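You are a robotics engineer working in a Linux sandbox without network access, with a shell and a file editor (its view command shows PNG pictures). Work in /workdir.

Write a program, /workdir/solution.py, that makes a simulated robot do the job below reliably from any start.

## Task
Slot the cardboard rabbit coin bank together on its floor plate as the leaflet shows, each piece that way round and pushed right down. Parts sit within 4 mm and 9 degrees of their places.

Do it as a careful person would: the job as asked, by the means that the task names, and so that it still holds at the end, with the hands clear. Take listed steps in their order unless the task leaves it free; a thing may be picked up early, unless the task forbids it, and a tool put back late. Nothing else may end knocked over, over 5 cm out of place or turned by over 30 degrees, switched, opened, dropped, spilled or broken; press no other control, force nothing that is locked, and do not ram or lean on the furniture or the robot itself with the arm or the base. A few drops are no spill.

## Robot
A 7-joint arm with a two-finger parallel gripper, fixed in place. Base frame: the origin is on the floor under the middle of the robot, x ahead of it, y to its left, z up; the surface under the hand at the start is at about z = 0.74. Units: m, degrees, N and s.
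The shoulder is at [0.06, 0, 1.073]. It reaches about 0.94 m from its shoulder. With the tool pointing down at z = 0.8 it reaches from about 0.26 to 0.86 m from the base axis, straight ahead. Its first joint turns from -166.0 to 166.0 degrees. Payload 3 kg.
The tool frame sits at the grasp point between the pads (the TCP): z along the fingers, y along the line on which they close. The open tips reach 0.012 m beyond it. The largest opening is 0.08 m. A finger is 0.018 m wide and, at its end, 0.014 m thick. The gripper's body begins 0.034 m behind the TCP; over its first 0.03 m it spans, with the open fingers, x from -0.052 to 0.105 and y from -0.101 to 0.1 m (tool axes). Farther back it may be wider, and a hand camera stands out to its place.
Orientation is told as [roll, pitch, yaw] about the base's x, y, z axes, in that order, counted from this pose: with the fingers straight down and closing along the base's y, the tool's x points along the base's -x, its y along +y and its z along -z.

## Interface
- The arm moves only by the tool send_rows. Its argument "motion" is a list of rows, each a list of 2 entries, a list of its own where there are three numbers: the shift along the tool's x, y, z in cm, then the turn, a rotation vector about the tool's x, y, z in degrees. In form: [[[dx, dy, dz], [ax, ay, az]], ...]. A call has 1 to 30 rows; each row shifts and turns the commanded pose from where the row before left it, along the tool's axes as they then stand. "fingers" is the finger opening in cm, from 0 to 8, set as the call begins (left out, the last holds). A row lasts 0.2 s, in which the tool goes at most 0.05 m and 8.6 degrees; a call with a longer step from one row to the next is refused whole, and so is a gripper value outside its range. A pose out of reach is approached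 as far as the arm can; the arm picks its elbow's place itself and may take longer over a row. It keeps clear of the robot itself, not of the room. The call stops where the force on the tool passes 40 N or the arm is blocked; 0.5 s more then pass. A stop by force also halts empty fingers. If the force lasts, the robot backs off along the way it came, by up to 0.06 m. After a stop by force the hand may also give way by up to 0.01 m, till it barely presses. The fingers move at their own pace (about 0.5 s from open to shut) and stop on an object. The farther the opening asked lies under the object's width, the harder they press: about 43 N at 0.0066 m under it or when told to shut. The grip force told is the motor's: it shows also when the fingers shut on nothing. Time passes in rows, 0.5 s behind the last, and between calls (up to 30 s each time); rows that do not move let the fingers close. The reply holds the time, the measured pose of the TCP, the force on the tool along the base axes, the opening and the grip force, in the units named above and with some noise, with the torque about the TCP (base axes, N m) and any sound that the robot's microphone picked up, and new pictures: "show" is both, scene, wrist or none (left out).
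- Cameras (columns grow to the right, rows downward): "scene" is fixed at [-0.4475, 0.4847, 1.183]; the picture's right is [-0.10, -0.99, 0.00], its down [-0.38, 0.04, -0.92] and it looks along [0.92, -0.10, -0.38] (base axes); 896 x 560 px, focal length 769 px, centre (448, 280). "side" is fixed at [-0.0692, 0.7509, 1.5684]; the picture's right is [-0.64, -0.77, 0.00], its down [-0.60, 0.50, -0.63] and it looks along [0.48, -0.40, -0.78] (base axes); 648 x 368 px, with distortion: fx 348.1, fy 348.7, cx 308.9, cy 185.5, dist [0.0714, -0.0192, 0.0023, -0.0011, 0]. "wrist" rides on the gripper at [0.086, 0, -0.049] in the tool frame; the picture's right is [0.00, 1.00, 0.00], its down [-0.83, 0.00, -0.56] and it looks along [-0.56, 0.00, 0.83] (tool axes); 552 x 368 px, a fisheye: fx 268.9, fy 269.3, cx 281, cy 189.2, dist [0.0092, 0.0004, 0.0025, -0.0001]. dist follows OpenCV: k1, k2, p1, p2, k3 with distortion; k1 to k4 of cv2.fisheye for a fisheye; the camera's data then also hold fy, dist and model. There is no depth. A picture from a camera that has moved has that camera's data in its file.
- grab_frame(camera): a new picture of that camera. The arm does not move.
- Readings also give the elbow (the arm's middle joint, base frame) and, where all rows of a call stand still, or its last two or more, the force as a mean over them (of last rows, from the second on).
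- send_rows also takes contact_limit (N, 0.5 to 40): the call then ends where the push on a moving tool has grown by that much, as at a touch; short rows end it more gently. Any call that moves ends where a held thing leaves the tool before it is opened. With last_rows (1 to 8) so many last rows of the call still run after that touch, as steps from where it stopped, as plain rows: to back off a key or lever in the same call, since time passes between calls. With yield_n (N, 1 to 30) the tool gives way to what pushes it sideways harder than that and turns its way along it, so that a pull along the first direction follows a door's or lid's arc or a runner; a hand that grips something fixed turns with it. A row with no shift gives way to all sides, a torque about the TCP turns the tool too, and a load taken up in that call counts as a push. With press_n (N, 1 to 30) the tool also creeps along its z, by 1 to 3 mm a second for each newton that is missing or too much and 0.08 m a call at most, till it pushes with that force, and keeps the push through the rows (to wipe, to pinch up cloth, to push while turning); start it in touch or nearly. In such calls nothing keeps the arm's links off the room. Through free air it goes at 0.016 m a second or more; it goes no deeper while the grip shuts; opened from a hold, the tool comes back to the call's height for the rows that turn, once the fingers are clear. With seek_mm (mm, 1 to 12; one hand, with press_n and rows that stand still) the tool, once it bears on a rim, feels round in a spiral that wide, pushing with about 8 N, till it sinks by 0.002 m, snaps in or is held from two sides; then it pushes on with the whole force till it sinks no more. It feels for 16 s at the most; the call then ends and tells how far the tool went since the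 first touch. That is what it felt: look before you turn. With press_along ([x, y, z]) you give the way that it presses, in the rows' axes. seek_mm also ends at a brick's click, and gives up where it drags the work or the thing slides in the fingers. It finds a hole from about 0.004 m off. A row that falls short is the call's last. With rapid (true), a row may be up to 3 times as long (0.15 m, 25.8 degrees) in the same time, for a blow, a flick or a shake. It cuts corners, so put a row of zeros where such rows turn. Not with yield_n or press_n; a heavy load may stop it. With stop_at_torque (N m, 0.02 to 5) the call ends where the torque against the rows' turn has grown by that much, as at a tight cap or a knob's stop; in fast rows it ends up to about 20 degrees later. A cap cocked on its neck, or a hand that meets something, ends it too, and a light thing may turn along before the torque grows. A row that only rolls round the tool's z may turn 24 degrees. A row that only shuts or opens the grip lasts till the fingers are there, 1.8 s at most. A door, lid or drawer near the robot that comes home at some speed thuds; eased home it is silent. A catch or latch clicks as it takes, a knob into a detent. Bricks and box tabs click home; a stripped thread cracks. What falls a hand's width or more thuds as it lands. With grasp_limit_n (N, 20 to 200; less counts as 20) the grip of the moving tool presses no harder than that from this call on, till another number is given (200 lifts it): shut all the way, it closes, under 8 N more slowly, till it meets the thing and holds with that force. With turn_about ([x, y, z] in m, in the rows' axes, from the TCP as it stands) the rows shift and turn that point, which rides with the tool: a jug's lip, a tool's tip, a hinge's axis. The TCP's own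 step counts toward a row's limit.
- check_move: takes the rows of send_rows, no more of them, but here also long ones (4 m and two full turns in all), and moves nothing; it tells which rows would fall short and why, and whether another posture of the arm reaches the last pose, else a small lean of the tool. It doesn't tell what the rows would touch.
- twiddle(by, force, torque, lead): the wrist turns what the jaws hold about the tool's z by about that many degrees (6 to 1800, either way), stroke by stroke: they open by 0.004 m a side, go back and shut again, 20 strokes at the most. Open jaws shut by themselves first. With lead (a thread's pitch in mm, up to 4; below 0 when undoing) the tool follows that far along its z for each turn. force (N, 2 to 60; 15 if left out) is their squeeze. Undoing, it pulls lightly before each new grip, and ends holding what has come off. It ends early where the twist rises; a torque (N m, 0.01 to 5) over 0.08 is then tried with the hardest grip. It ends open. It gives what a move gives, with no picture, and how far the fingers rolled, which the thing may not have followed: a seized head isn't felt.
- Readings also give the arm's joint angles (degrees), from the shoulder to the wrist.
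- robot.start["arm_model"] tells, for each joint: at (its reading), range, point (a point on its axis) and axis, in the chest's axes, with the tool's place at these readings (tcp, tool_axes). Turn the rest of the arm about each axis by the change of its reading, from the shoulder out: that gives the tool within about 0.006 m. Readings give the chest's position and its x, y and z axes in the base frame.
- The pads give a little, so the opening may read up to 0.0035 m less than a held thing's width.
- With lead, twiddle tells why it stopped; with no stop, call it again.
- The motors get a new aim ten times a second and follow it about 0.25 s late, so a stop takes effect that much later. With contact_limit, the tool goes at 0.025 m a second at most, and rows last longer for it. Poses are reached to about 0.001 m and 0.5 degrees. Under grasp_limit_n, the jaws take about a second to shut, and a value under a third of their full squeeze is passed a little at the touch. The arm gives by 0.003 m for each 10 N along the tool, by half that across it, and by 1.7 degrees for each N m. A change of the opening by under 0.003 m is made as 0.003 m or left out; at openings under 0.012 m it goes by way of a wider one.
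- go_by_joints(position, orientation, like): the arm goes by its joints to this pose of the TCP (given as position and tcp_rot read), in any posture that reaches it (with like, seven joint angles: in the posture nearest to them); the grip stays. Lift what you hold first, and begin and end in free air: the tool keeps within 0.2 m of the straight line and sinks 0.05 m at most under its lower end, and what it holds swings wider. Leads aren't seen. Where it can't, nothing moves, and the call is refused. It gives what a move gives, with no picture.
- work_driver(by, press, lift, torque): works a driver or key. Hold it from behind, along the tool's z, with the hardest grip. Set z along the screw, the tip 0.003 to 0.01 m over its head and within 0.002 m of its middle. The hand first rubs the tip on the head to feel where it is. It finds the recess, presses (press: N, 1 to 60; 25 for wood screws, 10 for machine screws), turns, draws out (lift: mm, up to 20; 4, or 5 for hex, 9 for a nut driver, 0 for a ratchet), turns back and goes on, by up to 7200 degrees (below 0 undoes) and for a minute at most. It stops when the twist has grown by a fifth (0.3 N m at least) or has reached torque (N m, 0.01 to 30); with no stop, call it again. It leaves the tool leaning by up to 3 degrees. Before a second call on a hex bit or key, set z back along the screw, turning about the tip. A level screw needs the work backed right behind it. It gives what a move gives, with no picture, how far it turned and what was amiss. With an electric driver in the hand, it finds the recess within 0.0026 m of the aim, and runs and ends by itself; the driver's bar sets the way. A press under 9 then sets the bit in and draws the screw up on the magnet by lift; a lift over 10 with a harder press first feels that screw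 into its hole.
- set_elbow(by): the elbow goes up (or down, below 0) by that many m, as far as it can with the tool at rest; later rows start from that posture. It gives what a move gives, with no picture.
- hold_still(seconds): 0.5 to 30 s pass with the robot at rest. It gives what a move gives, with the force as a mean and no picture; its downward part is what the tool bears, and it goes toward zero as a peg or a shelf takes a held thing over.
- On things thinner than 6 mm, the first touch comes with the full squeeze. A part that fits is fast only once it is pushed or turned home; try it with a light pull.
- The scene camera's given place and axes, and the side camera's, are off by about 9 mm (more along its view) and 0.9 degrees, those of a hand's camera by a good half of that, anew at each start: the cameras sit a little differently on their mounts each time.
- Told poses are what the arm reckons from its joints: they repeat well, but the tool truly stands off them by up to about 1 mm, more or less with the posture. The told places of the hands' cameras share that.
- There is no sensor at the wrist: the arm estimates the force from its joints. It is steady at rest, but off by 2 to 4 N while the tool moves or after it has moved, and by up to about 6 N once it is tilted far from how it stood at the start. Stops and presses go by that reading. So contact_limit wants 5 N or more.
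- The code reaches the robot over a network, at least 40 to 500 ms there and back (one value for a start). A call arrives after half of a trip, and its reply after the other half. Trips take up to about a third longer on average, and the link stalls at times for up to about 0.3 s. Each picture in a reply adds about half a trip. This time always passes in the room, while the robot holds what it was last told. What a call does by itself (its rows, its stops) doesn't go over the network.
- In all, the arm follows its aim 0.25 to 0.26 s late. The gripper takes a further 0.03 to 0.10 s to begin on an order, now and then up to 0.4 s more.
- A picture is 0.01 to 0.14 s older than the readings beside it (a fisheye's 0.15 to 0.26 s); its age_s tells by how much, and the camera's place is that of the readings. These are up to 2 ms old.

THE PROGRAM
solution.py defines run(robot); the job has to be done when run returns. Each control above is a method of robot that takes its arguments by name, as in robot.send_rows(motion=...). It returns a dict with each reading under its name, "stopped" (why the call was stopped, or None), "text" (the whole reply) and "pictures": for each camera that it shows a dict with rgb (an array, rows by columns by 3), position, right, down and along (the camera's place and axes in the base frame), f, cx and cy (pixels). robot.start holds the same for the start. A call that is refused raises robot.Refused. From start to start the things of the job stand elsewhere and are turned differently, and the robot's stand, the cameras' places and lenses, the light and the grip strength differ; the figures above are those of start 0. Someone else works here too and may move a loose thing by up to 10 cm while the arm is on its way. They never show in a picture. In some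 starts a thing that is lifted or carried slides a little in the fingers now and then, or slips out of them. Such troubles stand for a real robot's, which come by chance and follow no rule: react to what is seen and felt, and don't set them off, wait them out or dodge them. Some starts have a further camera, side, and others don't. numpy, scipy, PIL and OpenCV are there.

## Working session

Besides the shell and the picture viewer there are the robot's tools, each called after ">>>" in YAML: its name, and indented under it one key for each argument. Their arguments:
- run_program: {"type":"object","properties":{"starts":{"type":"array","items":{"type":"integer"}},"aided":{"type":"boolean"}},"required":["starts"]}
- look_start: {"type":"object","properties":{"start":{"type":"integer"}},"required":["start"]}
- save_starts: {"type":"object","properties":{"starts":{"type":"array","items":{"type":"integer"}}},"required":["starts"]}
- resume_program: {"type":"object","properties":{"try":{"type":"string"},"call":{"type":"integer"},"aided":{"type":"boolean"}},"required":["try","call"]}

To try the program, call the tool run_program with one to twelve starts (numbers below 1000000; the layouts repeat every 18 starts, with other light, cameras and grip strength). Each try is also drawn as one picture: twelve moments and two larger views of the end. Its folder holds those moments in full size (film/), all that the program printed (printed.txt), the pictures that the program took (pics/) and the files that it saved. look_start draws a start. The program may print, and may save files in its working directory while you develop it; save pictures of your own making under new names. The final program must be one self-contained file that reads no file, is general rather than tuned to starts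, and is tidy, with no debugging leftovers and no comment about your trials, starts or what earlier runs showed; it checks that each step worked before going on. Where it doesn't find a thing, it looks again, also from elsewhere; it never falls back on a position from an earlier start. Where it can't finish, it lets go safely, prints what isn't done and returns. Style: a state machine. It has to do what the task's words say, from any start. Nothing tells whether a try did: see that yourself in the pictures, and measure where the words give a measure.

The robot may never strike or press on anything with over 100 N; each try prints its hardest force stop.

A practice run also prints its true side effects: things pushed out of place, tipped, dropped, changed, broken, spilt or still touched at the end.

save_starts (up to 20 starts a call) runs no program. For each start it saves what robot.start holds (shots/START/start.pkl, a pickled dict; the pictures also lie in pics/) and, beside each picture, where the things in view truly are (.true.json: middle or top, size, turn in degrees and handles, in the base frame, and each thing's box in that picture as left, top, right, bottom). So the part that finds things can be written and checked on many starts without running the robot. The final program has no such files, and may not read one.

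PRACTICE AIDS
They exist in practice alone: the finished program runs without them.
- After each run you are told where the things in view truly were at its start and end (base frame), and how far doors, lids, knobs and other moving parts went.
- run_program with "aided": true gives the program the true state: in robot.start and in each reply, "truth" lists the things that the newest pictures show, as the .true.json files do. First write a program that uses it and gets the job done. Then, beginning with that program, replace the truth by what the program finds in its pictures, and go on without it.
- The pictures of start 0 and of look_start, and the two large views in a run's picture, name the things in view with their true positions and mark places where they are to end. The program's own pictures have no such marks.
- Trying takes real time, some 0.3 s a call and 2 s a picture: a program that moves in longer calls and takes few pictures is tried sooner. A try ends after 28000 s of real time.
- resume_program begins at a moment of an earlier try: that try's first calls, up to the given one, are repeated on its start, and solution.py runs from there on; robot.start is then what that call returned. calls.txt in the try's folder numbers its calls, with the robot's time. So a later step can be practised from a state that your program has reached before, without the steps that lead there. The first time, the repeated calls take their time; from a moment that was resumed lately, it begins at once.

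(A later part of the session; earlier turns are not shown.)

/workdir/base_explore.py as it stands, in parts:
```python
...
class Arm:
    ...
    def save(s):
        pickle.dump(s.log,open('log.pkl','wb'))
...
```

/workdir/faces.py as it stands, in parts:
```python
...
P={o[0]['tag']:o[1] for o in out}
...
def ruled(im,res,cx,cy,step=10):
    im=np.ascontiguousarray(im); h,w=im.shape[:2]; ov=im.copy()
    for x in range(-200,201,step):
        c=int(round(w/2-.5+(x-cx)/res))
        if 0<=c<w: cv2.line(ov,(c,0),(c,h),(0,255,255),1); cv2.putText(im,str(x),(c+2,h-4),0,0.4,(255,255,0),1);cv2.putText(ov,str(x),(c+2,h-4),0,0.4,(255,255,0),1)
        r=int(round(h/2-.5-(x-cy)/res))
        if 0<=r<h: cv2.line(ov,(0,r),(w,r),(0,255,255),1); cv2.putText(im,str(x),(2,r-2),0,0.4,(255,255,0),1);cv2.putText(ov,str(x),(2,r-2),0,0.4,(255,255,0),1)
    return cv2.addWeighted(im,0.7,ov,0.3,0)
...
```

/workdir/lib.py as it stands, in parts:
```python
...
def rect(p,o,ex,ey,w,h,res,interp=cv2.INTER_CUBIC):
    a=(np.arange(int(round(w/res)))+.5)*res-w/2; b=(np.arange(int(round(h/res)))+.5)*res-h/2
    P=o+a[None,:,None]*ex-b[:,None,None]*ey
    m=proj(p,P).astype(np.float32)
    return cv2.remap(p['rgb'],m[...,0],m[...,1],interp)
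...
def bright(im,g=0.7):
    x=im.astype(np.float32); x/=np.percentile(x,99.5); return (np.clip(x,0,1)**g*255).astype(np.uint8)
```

```bash
cd /workdir && cat ba.py faces.py && ls v runs runs/* shots/0 shots/0/pics
```

```text
from gridfit import *
import gridfit
L=pickle.load(open('runs/003_start0/log.pkl','rb'))
o=-0.001*U+0.578*V+0.745*Z
out=[]
for l in L:
    p0=tomat(l,o); R0,t0=camRT(p0)
    p1=upd(p0,np.r_[0,-0.001,0.002,np.radians([0.06,-0.38,-0.5])])
    p,ob,res=fit(p1); R,t=camRT(p)
    print(l['tag'],len(res),np.round(1.48*np.median(abs(res)),3),'d cam',R0.T@(t-t0)*1000,np.degrees(Rot.from_matrix(R0.T@R).as_rotvec()))
    out.append([p0,p,ob,res])
# line offsets
allr={}
for p0,p,(idx,q,n),res in out:
    N=np.cross(GT[idx],Z); sc=((proj(p,GP[idx]+N*0.001)-proj(p,GP[idx]))*n).sum(1)
    for i,r,s in zip(GID[idx],res,sc):
        if abs(r)<1: allr.setdefault(i,[]).append(-r/s)
print({int(i):(len(v),round(float(np.median(v)),2)) for i,v in sorted(allr.items())})
def f(x):
    r=[]
    for p0,p,ob,res in out:
        R0,t0=camRT(p0); R,t=camRT(p)
        Rm=Rot.from_rotvec(x[9:12]).as_matrix()
        Rp=Rm@R0@Rot.from_rotvec(x[3:6]).as_matrix(); tp=Rm@(t0+R0@x[:3])+x[6:9]
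        r.append(np.r_[(t*(1+x[12])-tp)*1000,np.degrees(Rot.from_matrix(R@Rp.T).as_rotvec())*5])
    return np.concatenate(r)
r=least_squares(f,np.zeros(13),x_scale=1e-3,loss='soft_l1')
print(r.x*1000); 
for l,e in zip(L,r.fun.reshape(-1,6)): print(l['tag'],e[:3].round(2),(e[3:]/5).round(3))
pickle.dump(out,open('fit003.pkl','wb'))
# intrinsics
def g(x):
    r=[]
    for k,(p0,p,(idx,q,n),res) in enumerate(out[::2]):
        p=upd(p,x[6+6*k:12+6*k]); p['f']+=x[0]; p['fy']+=x[1]; p['cx']+=x[2]; p['cy']+=x[3]; p['dist']=p['dist']+np.r_[x[4],x[5],0,0]
        r.append(((proj(p,GP[idx])-q)*n).sum(1))
    return np.concatenate(r)
K=len(out[::2])
r=least_squares(g,np.zeros(6+6*K),x_scale=np.r_[1,1,1,1,.01,.01,[1e-3]*6*K],loss='cauchy',f_scale=0.3,max_nfev=15)
print(r.x[:6])
from gridfit import *
out=pickle.load(open('fit003.pkl','rb'))
P={o[0]['tag']:o[1] for o in out}
for p in P.values(): p['position']=p['position']-np.array([0,0.005,0])
X=np.array([1.,0,0]);Y=np.array([0,1.,0])
def ruled(im,res,cx,cy,step=10):
    im=np.ascontiguousarray(im); h,w=im.shape[:2]; ov=im.copy()
    for x in range(-200,201,step):
        c=int(round(w/2-.5+(x-cx)/res))
        if 0<=c<w: cv2.line(ov,(c,0),(c,h),(0,255,255),1); cv2.putText(im,str(x),(c+2,h-4),0,0.4,(255,255,0),1);cv2.putText(ov,str(x),(c+2,h-4),0,0.4,(255,255,0),1)
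        r=int(round(h/2-.5-(x-cy)/res))
        if 0<=r<h: cv2.line(ov,(0,r),(w,r),(0,255,255),1); cv2.putText(im,str(x),(2,r-2),0,0.4,(255,255,0),1);cv2.putText(ov,str(x),(2,r-2),0,0.4,(255,255,0),1)
    return cv2.addWeighted(im,0.7,ov,0.3,0)
if __name__=='__main__':
    ims=[]
    for t,z in [('plate 45',0.010),('plate -45',0.010),('plate 135',0.010),('plate near',0.010)]:
        ims.append(ruled(bright(rect(P[t],np.array([0,0,z]),X,Y,0.2,0.16,0.00022)),0.22,0,0))
    save('v/a.png',np.vstack([np.hstack(ims[:2]),np.hstack(ims[2:])]))
runs:
002_start0
003_start0
004_start3

runs/002_start0:
calls.txt
film
film.png
log.pkl
pics
printed.txt
solution.py

runs/003_start0:
calls.txt
film
film.png
log.pkl
pics
printed.txt
solution.py

runs/004_start3:
calls.txt
film
film.png
log.pkl
pics
printed.txt
solution.py

shots/0:
pics
start.pkl

shots/0/pics:
000_scene.json
000_scene.png
000_scene.true.json
000_side.json
000_side.png
000_side.true.json
000_wrist.json
000_wrist.png
000_wrist.true.json

v:
a.png
b.png
c.png
sheet0.png
sheet1.png
sheet2.png
wsheet.png
```

```bash
cd /workdir && cat shots/0/pics/000_scene.true.json | head -c 5000; echo; cat solution.py | tail -60; cat show2.py show3.py; ls runs/002_start0/pics runs/003_start0/pics | head -80
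```

```text
{"time_s": 0.0, "things": [{"name": "rabbit flank", "centre": [0.341, 0.597, 0.789], "size": [0.116, 0.004, 0.081], "yaw": -45.0, "tilt": 0, "foot_top_z": [0.749, 0.829], "box": [217, 298, 306, 378]}, {"name": "rabbit flank", "centre": [0.238, 0.699, 0.789], "size": [0.116, 0.004, 0.081], "yaw": -45.0, "tilt": 0, "foot_top_z": [0.749, 0.829], "box": [82, 344, 199, 442]}, {"name": "rabbit chest", "centre": [0.599, 0.339, 0.804], "size": [0.126, 0.004, 0.11], "yaw": -45.0, "tilt": 0, "foot_top_z": [0.749, 0.859], "box": [437, 199, 492, 277]}, {"name": "rabbit rump", "centre": [0.698, 0.24, 0.797], "size": [0.086, 0.004, 0.096], "yaw": -45.0, "tilt": 0, "foot_top_z": [0.749, 0.845], "box": [502, 187, 535, 246]}, {"name": "hind foot", "centre": [0.185, 0.413, 0.763], "size": [0.06, 0.004, 0.028], "yaw": -45.0, "tilt": 0, "foot_top_z": [0.749, 0.777], "box": [426, 404, 468, 445]}, {"name": "hind foot", "centre": [0.115, 0.484, 0.763], "size": [0.06, 0.004, 0.028], "yaw": -45.0, "tilt": 0, "foot_top_z": [0.749, 0.777], "box": [349, 452, 400, 500]}, {"name": "rabbit tail", "centre": [0.242, 0.469, 0.771], "size": [0.054, 0.004, 0.044], "yaw": -45.0, "tilt": 0, "foot_top_z": [0.749, 0.793], "box": [365, 370, 405, 406]}, {"name": "front paw", "centre": [0.412, 0.187, 0.768], "size": [0.052, 0.004, 0.038], "yaw": -45.0, "tilt": 0, "foot_top_z": [0.749, 0.787], "box": [595, 291, 618, 320]}, {"name": "front paw", "centre": [0.475, 0.123, 0.768], "size": [0.052, 0.004, 0.038], "yaw": -45.0, "tilt": 0, "foot_top_z": [0.749, 0.787], "box": [628, 270, 649, 297]}, {"name": "rabbit carrot", "centre": [0.15, 0.561, 0.763], "size": [0.12, 0.004, 0.028], "yaw": -45.0, "tilt": 0, "foot_top_z": [0.749, 0.777], "box": [230, 419, 337, 498]}, {"name": "rabbit muzzle", "centre": [0.288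, 0.537, 0.788], "size": [0.082, 0.004, 0.078], "yaw": -45.0, "tilt": 0, "foot_top_z": [0.748, 0.827], "box": [286, 319, 347, 377]}, {"name": "rabbit face", "centre": [0.199, 0.625, 0.783], "size": [0.08, 0.004, 0.068], "yaw": -45.0, "tilt": 0, "foot_top_z": [0.749, 0.817], "box": [183, 372, 257, 451]}, {"name": "whisker piece", "centre": [0.56, 0.151, 0.765], "size": [0.072, 0.004, 0.032], "yaw": -45.0, "tilt": 0, "foot_top_z": [0.749, 0.781], "box": [585, 255, 611, 279]}, {"name": "rabbit ear", "centre": [0.542, 0.282, 0.793], "size": [0.031, 0.004, 0.091], "yaw": -45.0, "tilt": 15, "foot_top_z": [0.745, 0.841], "box": [500, 225, 522, 282]}, {"name": "rabbit ear", "centre": [0.602, 0.222, 0.793], "size": [0.031, 0.004, 0.091], "yaw": -45.0, "tilt": 15, "foot_top_z": [0.745, 0.841], "box": [534, 210, 554, 265]}, {"name": "slotted rabbit back", "centre": [0.472, 0.24, 0.759], "size": [0.071, 0.058, 0.004], "yaw": -45.0, "tilt": 0, "foot_top_z": [0.757, 0.761], "box": [520, 284, 585, 315]}]}
        return np.array(s.last['position']),Rot.from_euler('xyz',s.last['tcp_rot'],degrees=True).as_matrix()@R0
    def go(s,p,R,step=0.04,**kw):
        p0,Ra=s.cmd if s.cmd else s.pose()
        rv=Rot.from_matrix(Ra.T@R).as_rotvec()
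        n=int(max(1,np.ceil(np.linalg.norm(p-p0)/step),np.ceil(np.degrees(np.linalg.norm(rv))/8)))
        rows=[];Rc=Ra
        for i in range(n):
            rows.append([(Rc.T@(p-p0)/n*100).tolist(),np.degrees(rv/n).tolist()])
            Rc=Rc@Rot.from_rotvec(rv/n).as_matrix()
        while rows:
            s.last=s.r.send_rows(motion=rows[:30],**kw); rows=rows[30:]
        p1,R1=s.pose(); s.cmd=None if s.last['stopped'] else (np.array(p),R)
        print('go',p,'err',(p1-p)*1000,np.degrees(Rot.from_matrix(R1@R.T).as_rotvec()),s.last['stopped'],s.last['wrist_force'],s.last['joint angles'],s.last['time_s'],s.last['gripper_width'],s.last['grasp_force'])
        return s.last
    def snap(s,tag,cam='wrist'):
        r=s.r.grab_frame(camera=cam)
        d=dict(r['pictures'][cam]); d['tag']=tag; d['tcp']=s.pose(); d['reply']={k:v for k,v in r.items() if k!='pictures'}
        s.log.append(d); return d
    def look(s,target,dist,R,tag):
        c=target-R@ALONG*dist
        s.go(c-R@CAM,R); return s.snap(tag)
    def save(s):
        pickle.dump(s.log,open('log.pkl','wb'))
    def grip(s,cm,n=1,**kw):
        s.last=s.r.send_rows(motion=[[[0,0,0],[0,0,0]]]*n,fingers=cm,**kw)
        print('grip',cm,s.last['gripper_width'],s.last['grasp_force'],s.last['wrist_force'],s.last['wrist_torque'],s.last['position'],s.last['stopped'],s.last['time_s'])
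def run(robot):
    a=Arm(robot)
    O=-0.001*U+0.583*V+0.747*Z
    sc=robot.start['pictures']['scene']
    y=np.array(sc['along']); z=np.array(sc['down']); x=np.cross(y,z); Rs=np.c_[x,y,z]
    u_,_,vt=np.linalg.svd(Rs); Rs=u_@vt
    c=np.array(sc['position'])
    R=ori(135)
    mid=np.array([0.5,0.05,1.08])
    a.go(mid,ori(60))
    a.go(c+0.42*y+0.08*z,Rs); a.grip(2.0); a.snap('hand y','scene')
    a.go(c+0.42*y+0.08*z,Rs@Rot.from_euler('z',-90,degrees=True).as_matrix()); a.snap('hand x','scene')
    a.go(c+0.22*y+0.04*z,Rs@Rot.from_euler('z',-90,degrees=True).as_matrix()); a.snap('fing x','scene')
    a.go(c+0.22*y+0.04*z,Rs); a.snap('fing y','scene')
    T=[('chest',.185,.08,0,108),('rump',.325,.08,0,93),('flank',-0.18,.08,-6,76),('ear',.185,0,11,84),('muzzle',-.175,0,18,75),('face',-.3,0,0,67),('tail',-.16,-.08,-5,44),('carrot',-.29,-.08,15,28),
       ('foot',-.16,-.16,12,28),('paw',.16,-.16,8,37),('ear2',.27,0,11,84),('whisker',.29,-.08,0,32)]
    for k,(n,u,v,du,h) in enumerate(T):
        a.go(mid,ori(70))
        g=O+(u+du/1000)*U+v*V+h/1000*Z
        top=g.copy(); top[2]=0.96
        a.go(top,R,fingers=2.4)
        a.go(g+0.03*Z,R); a.snap(n+' above')
        a.go(g,R,step=0.01)
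        a.grip(0.0)
        a.snap(n+' gripped')
        a.go(g+0.03*Z,R,step=0.005)
        a.go(top+0.04*Z,R); a.snap(n+' lifted')
        a.go(mid,ori(70))
        a.go(c+0.2*y-(h-10)/2000*z,Rs); a.grip(0.0); a.snap(n,'scene')
        print(a.last['text'] if k==0 else '')
        a.go(mid,ori(70))
        d=O+(0.45+0.12*(k%2))*U+(-0.12+0.05*(k//2))*V
        a.go(d+0.2*Z,R); a.go(d+(h/1000+0.03)*Z,R); a.grip(4); a.go(d+0.25*Z,R)
        a.save()
from faces import *
F=pickle.load(open('faces_scene.pkl','rb'))
def crop(n,x0,x1,z0,z1):
    im=F[n]; c=lambda x:int(round(900+x*10)); r=lambda z:int(round(250-z*10))
    return ruled(im[r(z1):r(z0),c(x0):c(x1)],0.1,(x0+x1)/2,(z0+z1)/2,5)
save('v/a.png',np.hstack([crop('flank',-56,68,-80,10),crop('ear',-40,16,-80,10)]))
save('v/b.png',np.hstack([crop('muzzle',-64,28,-80,10),crop('face',-44,44,-80,10)]))
save('v/c.png',np.vstack([np.hstack([crop('tail',-26,36,-46,6),crop('paw',-38,24,-46,6),crop('foot',-44,20,-46,6)]),np.hstack([crop('carrot',-80,48,-32,6),crop('rump',-14,46,-96,-58)])]))
from faces import *
F=pickle.load(open('faces_scene.pkl','rb'))
L={l['tag']:l for l in pickle.load(open('runs/004_start3/log.pkl','rb'))}
p=pickle.load(open('scene3.pkl','rb')); o=-0.001*U+0.578*V+0.7467*Z; M=np.array([U,V,Z])
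def face(tag,x,z,ang,w,h,cx,cz,res=0.125):
    q=dict(p); q['rgb']=L[tag]['rgb']; t,R=L[tag]['tcp']; t=M@(t-o); R=M@R
    a=np.radians(ang); ex=R[:,0]*np.cos(a)+R[:,2]*np.sin(a); ez=R[:,0]*np.sin(a)-R[:,2]*np.cos(a)
    c=t-0.002*R[:,1]+(x*R[:,0]-z*R[:,2]+cx*ex+cz*ez)/1000
    return ruled(rect(q,c,ex,ez,w/1000,h/1000,res/1000),res,cx,cz,5)
a=face('ear',-23.85,-59.25,14.5,45,100,4,25)
b=face('rump',-1.2,-91.7,0,50,100,22,52)
c=face('whisker',-17.5,-7,-8,70,50,10,-4)
d=ruled(bright(rect(P['back'],np.array([0.165+0.01,-0.08+0.012,0.014]),X,Y,0.07,0.05,0.000125)),0.125,10,12,5)
save('v/a.png',np.hstack([a,b,np.vstack([c,d])]))
def hand(tag,ax,off,w,h,cx,cz,res):
    q=dict(p); q['rgb']=L[tag]['rgb']; t,R=L[tag]['tcp']; t=M@(t-o); R=M@R
    ex=R[:,ax]; c=t+off*R[:,1-ax]/1000+(cx*ex-cz*R[:,2])/1000
    return ruled(rect(q,c,ex,-R[:,2],w/1000,h/1000,res/1000),res,cx,cz,10)
save('v/b.png',np.hstack([hand('hand y',0,0,200,200,25,80,0.28),hand('hand x',1,0,240,200,0,80,0.28)]))
runs/002_start0/pics:
000_scene.json
000_scene.png
000_side.json
000_side.png
000_wrist.json
000_wrist.png
004_wrist.json
004_wrist.png
006_wrist.json
006_wrist.png
008_wrist.json
008_wrist.png
011_wrist.json
011_wrist.png
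013_wrist.json
013_wrist.png
015_wrist.json
015_wrist.png
018_wrist.json
018_wrist.png
020_wrist.json
020_wrist.png
022_wrist.json
022_wrist.png
025_wrist.json
025_wrist.png
027_wrist.json
027_wrist.png
029_wrist.json
029_wrist.png
032_wrist.json
032_wrist.png
034_wrist.json
034_wrist.png
036_wrist.json
036_wrist.png
039_wrist.json
039_wrist.png

runs/003_start0/pics:
000_scene.json
000_scene.png
000_side.json
000_side.png
000_wrist.json
000_wrist.png
053_wrist.json
053_wrist.png
057_wrist.json
057_wrist.png
060_wrist.json
060_wrist.png
064_wrist.json
064_wrist.png
068_wrist.json
068_wrist.png
071_wrist.json
071_wrist.png
075_wrist.json
075_wrist.png
078_wrist.json
078_wrist.png
083_wrist.json
083_wrist.png
088_wrist.json
088_wrist.png
092_wrist.json
092_wrist.png
097_wrist.json
097_wrist.png
102_wrist.json
102_wrist.png
107_wrist.json
107_wrist.png
112_wrist.json
112_wrist.png
116_wrist.json
116_wrist.png
121_wrist.json
```

View /workdir/start0/pics/000_scene.png

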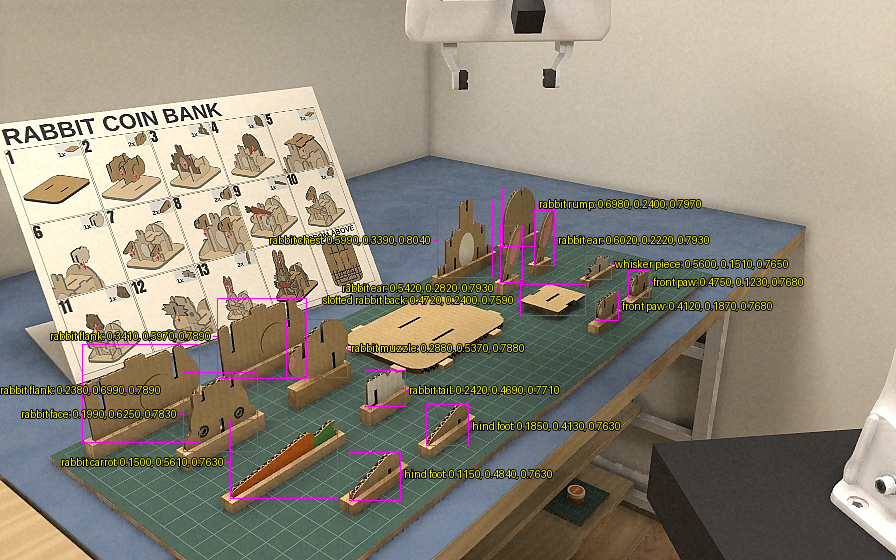

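```bash
cd /workdir && python -c "
from lib import *
L=pickle.load(open('runs/002_start0/log.pkl','rb'))
for l in L: print(l['tag'],l['position'])
L=pickle.load(open('runs/003_start0/log.pkl','rb'))
print([l['tag'] for l in L])
"; cat show.py f2.py; python show2.py
```

```text
leaf 0.935 -0.27 [0.3566 0.7378 0.9876]
leaf 0.935 -0.18 [0.4171 0.6777 0.989 ]
leaf 0.935 -0.10 [0.4763 0.6168 0.9892]
leaf 0.935 -0.02 [0.5363 0.5573 0.9884]
leaf 0.935 0.07 [0.5955 0.4964 0.9881]
leaf 0.86 0.07 [0.5739 0.4737 0.9371]
leaf 0.86 -0.01 [0.5147 0.5329 0.928 ]
leaf 0.86 -0.10 [0.4534 0.5951 0.9317]
leaf 0.86 -0.18 [0.393  0.6533 0.9315]
leaf 0.86 -0.27 [0.3331 0.7144 0.9318]
leaf 0.785 -0.27 [0.3154 0.697  0.8835]
leaf 0.785 -0.18 [0.3739 0.6353 0.8856]
leaf 0.785 -0.10 [0.4345 0.5757 0.8842]
leaf 0.785 -0.02 [0.4935 0.5159 0.8843]
leaf 0.785 0.07 [0.5549 0.4552 0.885 ]
all [0.4841 0.3848 1.0346]
['plate 45', 'plate -45', 'plate -90', 'plate 0', 'plate 90', 'plate 135', 'plate near', 'back', 'flank', 'flank2', 'face', 'muzzle', 'tail', 'carrot', 'foot2', 'foot', 'paw', 'paw2', 'whisker', 'ear2', 'ear', 'chest', 'rump']
from gridfit import *
import gridfit
from faces import ruled
L=pickle.load(open('runs/004_start3/log.pkl','rb'))
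s=pickle.load(open('shots/3/start.pkl','rb'))
o=-0.001*U+0.578*V+0.7467*Z
# scene camera: coarse from hand-picked points, fine from the grid
p0=tomat(s['pictures']['scene'],o)
import re
src=open('gridfit.py').read().replace('544','888').replace('360','552').replace('sc*20>10','sc*20>7').replace('tl*20>8','tl*20>5')
ns={'__name__':'x'}; exec(src,ns)
pts=np.array([[0,0.005+0.027,0.008],[0,0.005-0.027,0.008],[0.165,-0.075,0.014],[0.185,0.085,0.11],[-0.41,-0.2,0],[0.41,0.12,0]])
print(proj(p0,pts))
best=None
for dx in range(-20,21,2):
  for dy in range(-20,21,2):
    p=upd(p0,np.array([0,0,0,-dy/769,dx/769,0]))
    e=np.linalg.norm(proj(p,pts[:3])-np.array([[429,345],[400,361],[473,428]]),axis=1).sum()
    if best is None or e<best[0]: best=(e,p)
print(best[0])
p,ob,res=ns['fit'](best[1],(3,3,3,2,2,2,2))
print(len(res),np.median(abs(res)),p['position']-p0['position'],proj(p,pts))
pickle.dump(p,open('scene3.pkl','wb'))
M=np.array([U,V,Z])
out={}
for l in L:
    if l['rgb'].shape[0]!=560 or 'x' in l['tag'].split() or 'y' in l['tag'].split(): continue
    q=dict(p); q['rgb']=l['rgb']
    t,R=l['tcp']; t=M@(t-o); R=M@R
    c=t-0.002*R[:,1]+0.045*R[:,2]
    im=rect(q,c,R[:,0],-R[:,2],0.18,0.14,0.0001)
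    out[l['tag']]=im
pickle.dump(out,open('faces_scene.pkl','wb'))
for n,im in out.items():
    hsv=cv2.cvtColor(im,cv2.COLOR_RGB2HSV)
save('v/a.png',np.vstack([np.hstack([ruled(out[n],0.1,0,-45,10)[::,::] for n in ns_]) for ns_ in (['chest'],)]))
from faces import *
T=dict([('flank',(-0.18,.08)),('flank2',(-0.325,.08)),('face',(-0.3,0)),('muzzle',(-0.175,0)),('tail',(-.16,-.08)),('carrot',(-.29,-.08)),('foot2',(-.26,-.16)),('foot',(-.16,-.16)),
       ('paw',(.16,-.16)),('paw2',(.25,-.16)),('whisker',(.29,-.08)),('ear2',(.27,0)),('ear',(.185,0)),('chest',(.185,.08)),('rump',(.325,.08))])
def f(n,w,h,res=0.15,view=None):
    u,v=T[n]
    return ruled(bright(rect(P[view or n],np.array([u,v-0.002,h/2000]),X,Z,w/1000,h/1000,res/1000)),res,0,h/2)
save('v/a.png',np.vstack([np.hstack([f('flank',135,120),f('chest',135,120)]),np.hstack([f('rump',90,105),f('muzzle',90,105),f('face',90,105)])]))
save('v/b.png',np.vstack([np.hstack([f('carrot',135,45),f('whisker',90,45),f('ear',45,45)]),np.hstack([f('tail',90,54),f('foot',90,54),f('paw',90,54)]),np.hstack([f('ear',90,105),f('ear2',90,105),f('ear2',90,105,view='whisker')])]))
```

View /workdir/v/a.png

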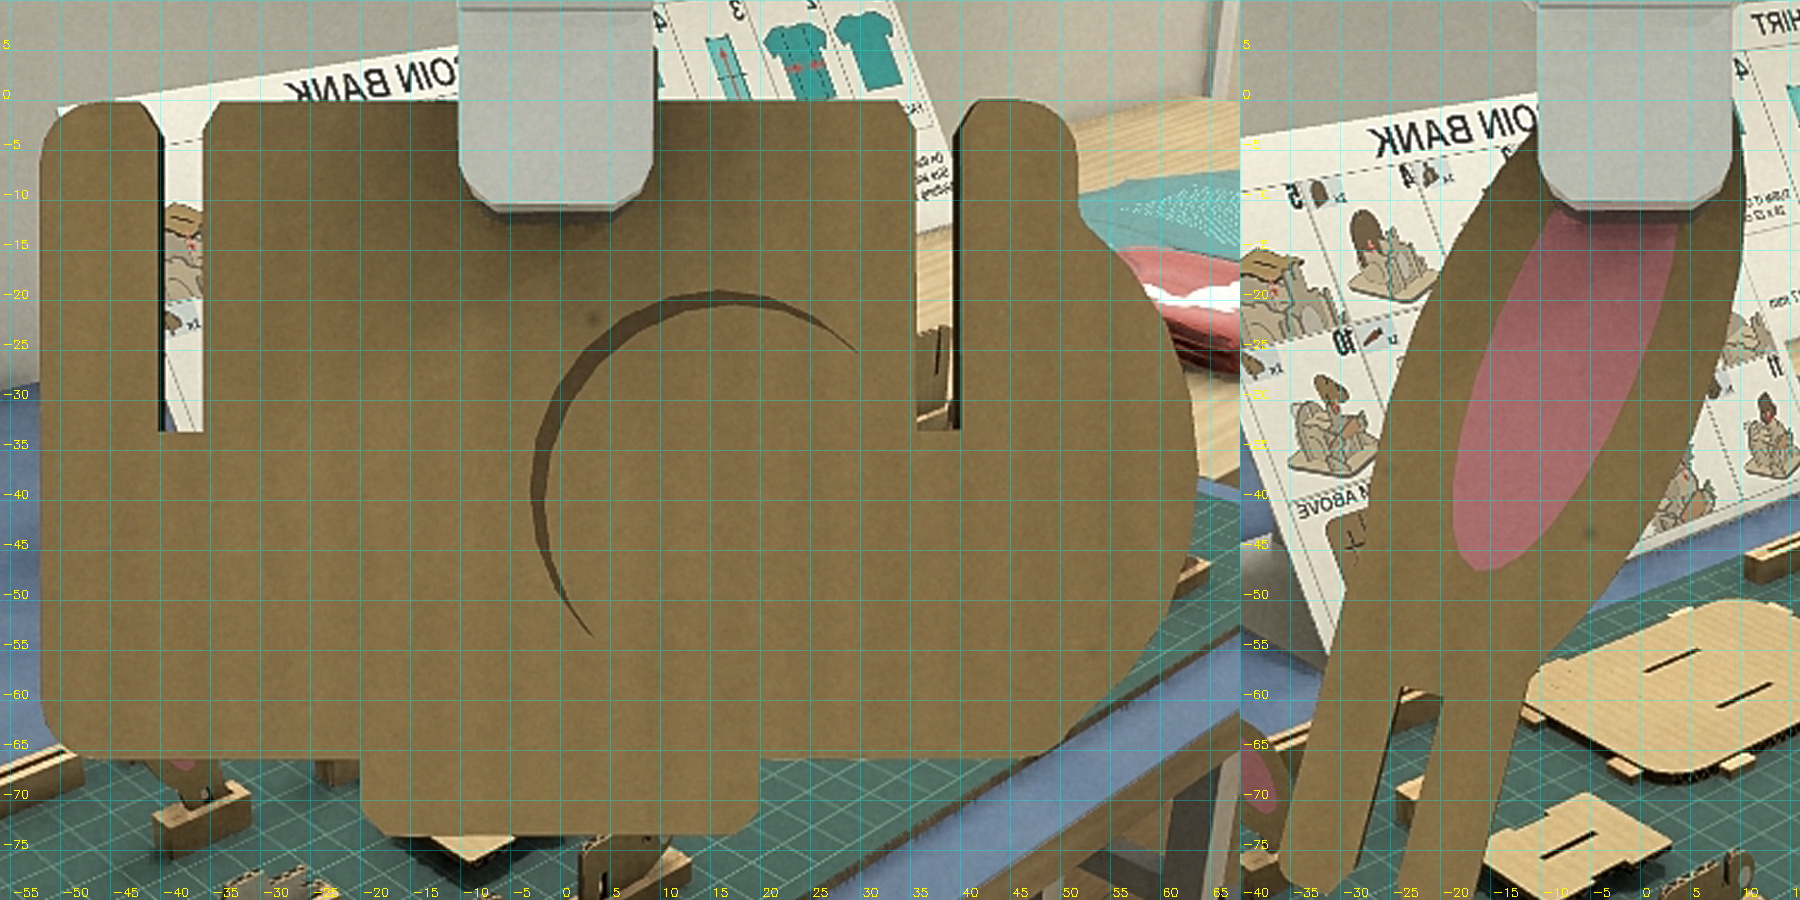

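View /workdir/v/b.png

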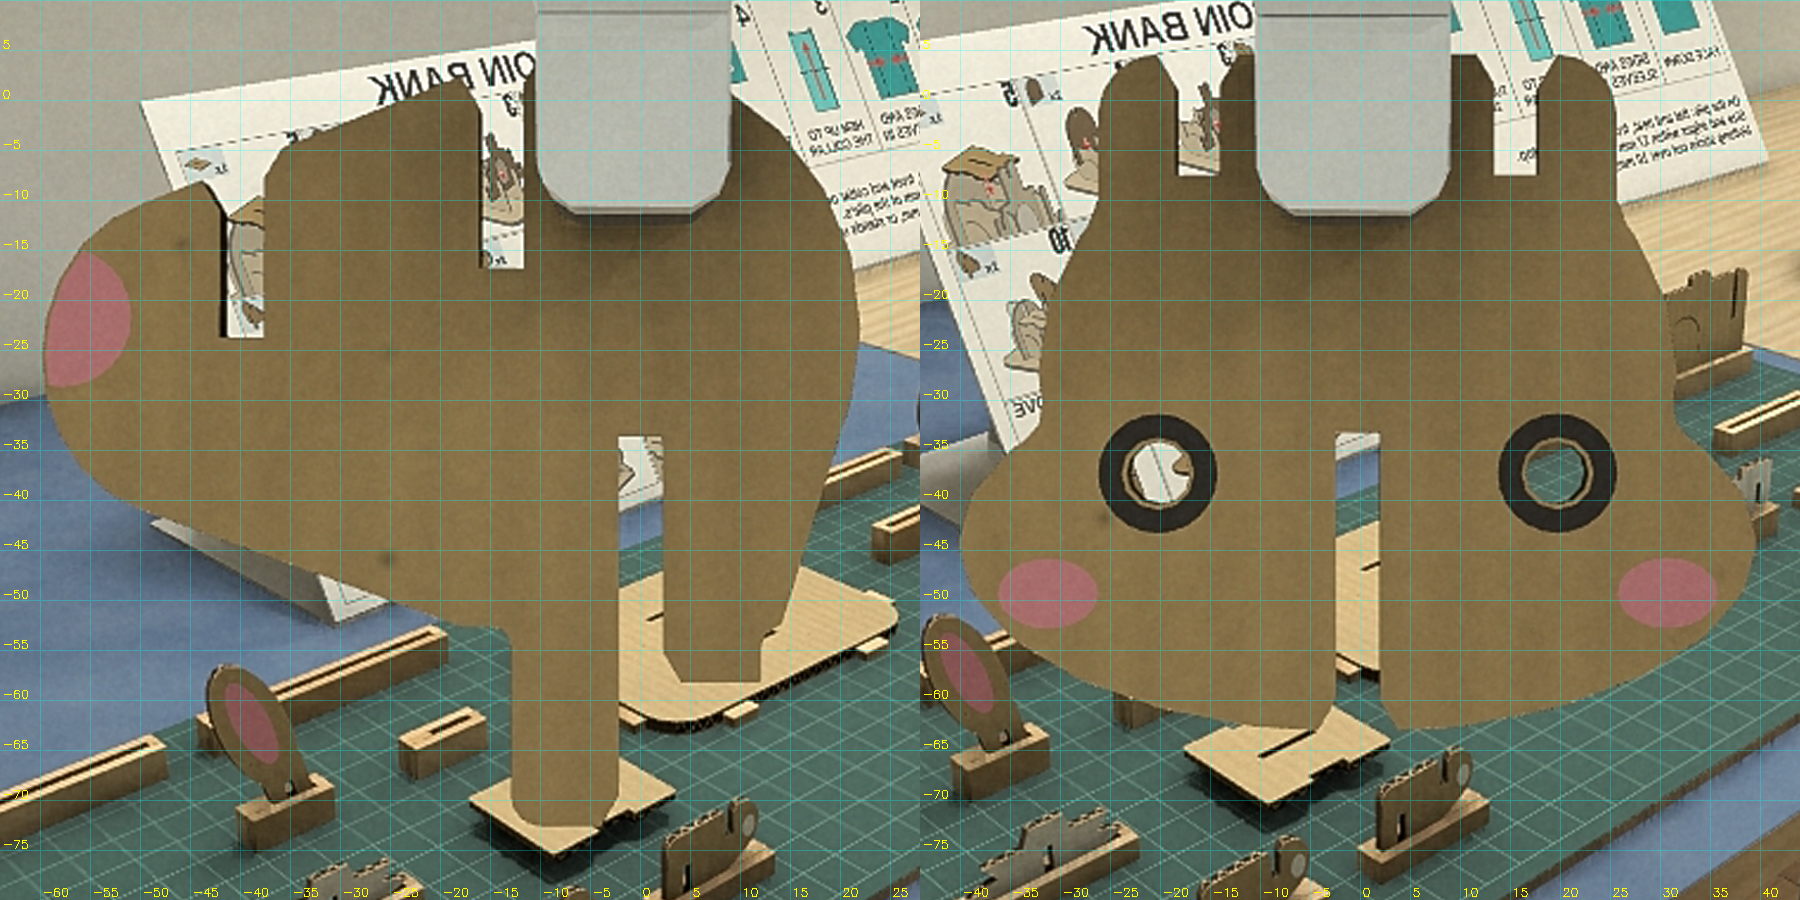

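View /workdir/v/c.png

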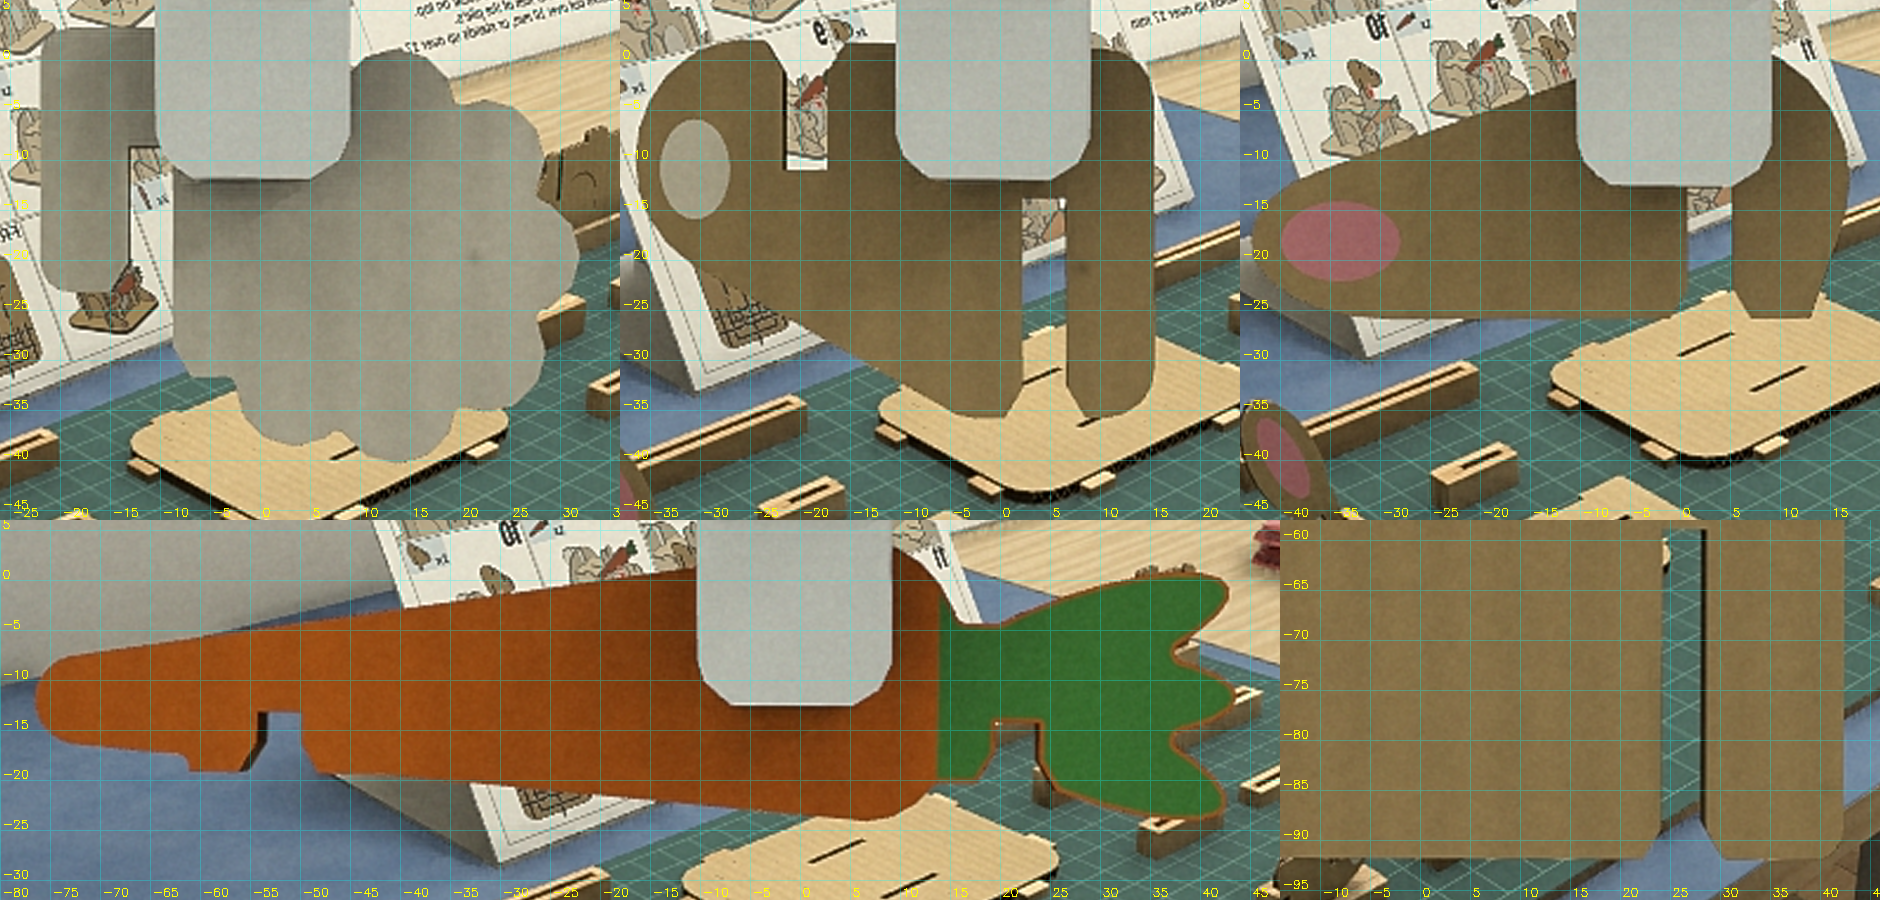

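```bash
cd /workdir && cat > geom.py <<'EOF'
import numpy as np
def px(pts,ox,oy): return [(round((x-ox)/10,1),round((oy-y)/10,1)) for x,y in pts]
def mirror(h): return h+[(-x,z) for x,z in h[::-1] if x!=0]
OUT={}
OUT['flank']=[(-47,0),(-20,0),(-20,-5),(-17.5,-7.5),(17.5,-7.5),(20,-5),(20,0),(45,0),(48.3,0.5),(51,2),(56.5,7.5),(60.5,14),(63,21),(64,29),(62.9,37),(60.3,44),(56.3,50.3),(52.6,54),(52,55.5),(52,59),(51,62.5),(48.8,65),(45.5,66),(42,66),(40.2,63),(40.2,33),(35.8,33),(35.8,63),(34,66),(10,66),(10,70.5),(8,73),(-8,73),(-10,70.5),(-10,66),(-34,66),(-35.8,63),(-35.8,33),(-40.2,33),(-40.2,63),(-42,66),(-45,66),(-48.5,65),(-51,62.5),(-52,59),(-52,5),(-51.3,2.5),(-49.5,0.7)]
OUT['muzzle']=px([(619,436),(663,436),(663,652),(681,682),(761,682),(761,637),(775,634),(783,627),(828,475),(848,405),(860,320),(856,270),(846,215),(828,180),(800,143),(765,115),(733,95),(690,72),(640,58),(590,55),(541,65),(523,95),(523,268),(479,268),(479,112),(462,85),(400,103),(300,143),(282,152),(263,178),(263,337),(219,337),(219,210),(203,182),(160,196),(115,218),(82,248),(58,285),(46,325),(43,365),(48,400),(62,437),(85,470),(120,497),(160,516),(330,575),(445,624),(490,627),(503,630),(512,650),(512,795),(517,812),(528,823),(545,826),(601,826),(619,795)],641,436)
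OUT['face']=mirror(px([(1380,433),(1380,697),(1398,727),(1440,726),(1520,716),(1590,697),(1660,672),(1710,640),(1740,600),(1754,565),(1757,540),(1750,505),(1735,480),(1700,450),(1680,435),(1675,420),(1675,370),(1670,320),(1660,285),(1640,245),(1617,205),(1617,110),(1610,85),(1595,66),(1575,57),(1558,55),(1540,85),(1540,176),(1496,176),(1496,85),(1478,55)],1358,433))
OUT['tail']=px([(129,147),(173,147),(173,345),(191,377),(222,376),(235,383),(243,408),(262,432),(290,444),(312,444),(338,432),(362,450),(400,462),(428,455),(448,435),(457,408),(490,410),(520,398),(540,372),(545,345),(538,315),(562,298),(578,260),(565,218),(538,196),(545,170),(540,138),(520,112),(490,100),(457,103),(447,75),(425,55),(400,50),(372,56),(345,72),(312,66),(275,70),(255,40),(230,27),(70,27),(50,35),(41,55),(41,262),(50,283),(70,292),(111,292),(129,262)],151,147)
OUT['paw']=px([(1023,198),(1067,198),(1067,388),(1085,418),(1115,417),(1138,407),(1151,390),(1155,370),(1155,95),(1148,70),(1133,55),(1110,48),(845,42),(827,72),(827,170),(783,170),(783,72),(765,41),(740,40),(700,50),(668,72),(645,108),(635,150),(637,190),(650,225),(675,255),(950,411),(975,417),(1005,418),(1023,388)],1045,198)
OUT['foot']=px([(1688,178),(1732,178),(1732,288),(1750,318),(1812,318),(1835,245),(1849,180),(1847,140),(1832,105),(1805,73),(1772,53),(1730,40),(1690,40),(1640,55),(1575,78),(1300,177),(1270,197),(1252,225),(1253,255),(1272,283),(1305,303),(1350,314),(1400,318),(1670,318),(1688,288)],1710,178)
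OUT['carrot']=px([(257,712),(301,712),(301,742),(319,772),(860,820),(895,815),(920,800),(938,780),(978,780),(996,750),(996,717),(1041,717),(1041,755),(1059,785),(1085,797),(1130,811),(1185,820),(1212,817),(1226,803),(1222,785),(1200,765),(1175,750),(1172,740),(1180,731),(1220,717),(1236,697),(1220,676),(1180,662),(1172,652),(1177,642),(1203,627),(1224,605),(1228,588),(1215,575),(1185,570),(1130,580),(1060,603),(1000,623),(965,624),(950,615),(935,582),(915,560),(893,547),(860,543),(695,567),(70,657),(45,672),(35,700),(45,728),(70,743),(180,754),(189,760),(190,771),(239,772),(257,742)],649,715)
OUT['chest']=mirror([(0,0),(23,0),(24.8,3),(24.8,33),(29.2,33),(29.2,3),(31,0),(59,0),(62,1.5),(63,4),(63,24),(62,26.5),(59,28),(56,28),(54.2,25),(54.2,14),(49.8,14),(49.8,25),(48,28),(46,28),(46,60),(44.5,63),(41,64),(39.2,61),(39.2,51),(34.8,51),(34.8,61),(33,64),(31,64),(31,68),(27,72),(14,72),(14,106),(12.5,109),(10,110),(4,110),(2.2,107),(2.2,95),(0,95)])
OUT['rump']=mirror([(0,0),(23,0),(24.8,3),(24.8,33),(29.2,33),(29.2,3),(31,0),(39,0),(42,1.5),(43,4),(43,52),(42,63),(39.3,71.5),(35.3,79),(29.5,85.7),(22.5,90.7),(14.5,94),(4,96),(2.2,93),(2.2,85.3),(0,85.3)])
OUT['whisker']=mirror([(0,0),(2.2,0),(2.2,-15),(4,-18),(10,-18),(14,-15),(29,-20),(23,-12),(36,-8),(23,-3),(29,4),(14,1),(10,3),(8,12),(0,12)])
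OUT['ear']=[(-2.2,0),(2.2,0),(2.2,-19),(4,-22),(7,-22),(10,-19),(10,5),(16,15),(20,27),(20.5,42),(17,57),(12,66),(7,69),(2,67),(-4,58),(-9,45),(-10.5,30),(-10,10),(-10,-19),(-7,-22),(-4,-22),(-2.2,-19)]
OUT={k:np.array(v,float) for k,v in OUT.items()}
if __name__=='__main__':
    for k,v in OUT.items(): print(k,v.min(0),v.max(0),v.max(0)-v.min(0))
EOF
python geom.py
cat > ov1.py <<'EOF'
from faces import *
from geom import OUT
T=dict([('flank',(-0.18,.08)),('flank2',(-0.325,.08)),('face',(-0.3,0)),('muzzle',(-0.175,0)),('tail',(-.16,-.08)),('carrot',(-.29,-.08)),('foot2',(-.26,-.16)),('foot',(-.16,-.16)),
       ('paw',(.16,-.16)),('paw2',(.25,-.16)),('whisker',(.29,-.08)),('ear2',(.27,0)),('ear',(.185,0)),('chest',(.185,.08)),('rump',(.325,.08))])
def f(n,w,h,res=0.1,view=None,z0=0):
    u,v=T[n]; o=OUT[n.rstrip('2')]
    off=np.array([-(o[:,0].min()+o[:,0].max())/2,2-o[:,1].min()])
    im=bright(rect(P[view or n],np.array([u,v-0.002,(z0+h/2)/1000]),X,Z,w/1000,h/1000,res/1000))
    im=ruled(im,res,-off[0],z0+h/2-off[1],5)
    q=o+off; q=np.c_[(q[:,0]+w/2)/res-.5,(z0+h-q[:,1])/res-.5]
    cv2.polylines(im,[np.round(q*16).astype(np.int32)],True,(255,0,0),1,cv2.LINE_AA,4)
    return im
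if __name__=='__main__':
    save('v/a.png',np.vstack([np.hstack([f('muzzle',90,45,z0=40),f('face',90,45,z0=30)]),np.hstack([f('tail',60,45,z0=5),f('foot',66,45),f('paw',54,45)]),np.hstack([f('whisker',80,40),f('rump',100,40,z0=62)])]))
    save('v/b.png',f('chest',135,120))
EOF
python ov1.py
```

```text
flank [-52.   -7.5] [64. 73.] [116.   80.5]
muzzle [-59.8 -39. ] [21.9 38.1] [81.7 77.1]
face [-39.9 -29.4] [39.9 37.8] [79.8 67.2]
tail [-11.  -31.5] [42.7 12. ] [53.7 43.5]
paw [-41. -22.] [11.  15.8] [52.  37.8]
foot [-45.8 -14. ] [13.9 13.8] [59.7 27.8]
carrot [-61.4 -10.5] [58.7 17.2] [120.1  27.7]
chest [-63.   0.] [ 63. 110.] [126. 110.]
rump [-43.   0.] [43. 96.] [86. 96.]
whisker [-36. -20.] [36. 12.] [72. 32.]
ear [-10.5 -22. ] [20.5 69. ] [31. 91.]
```

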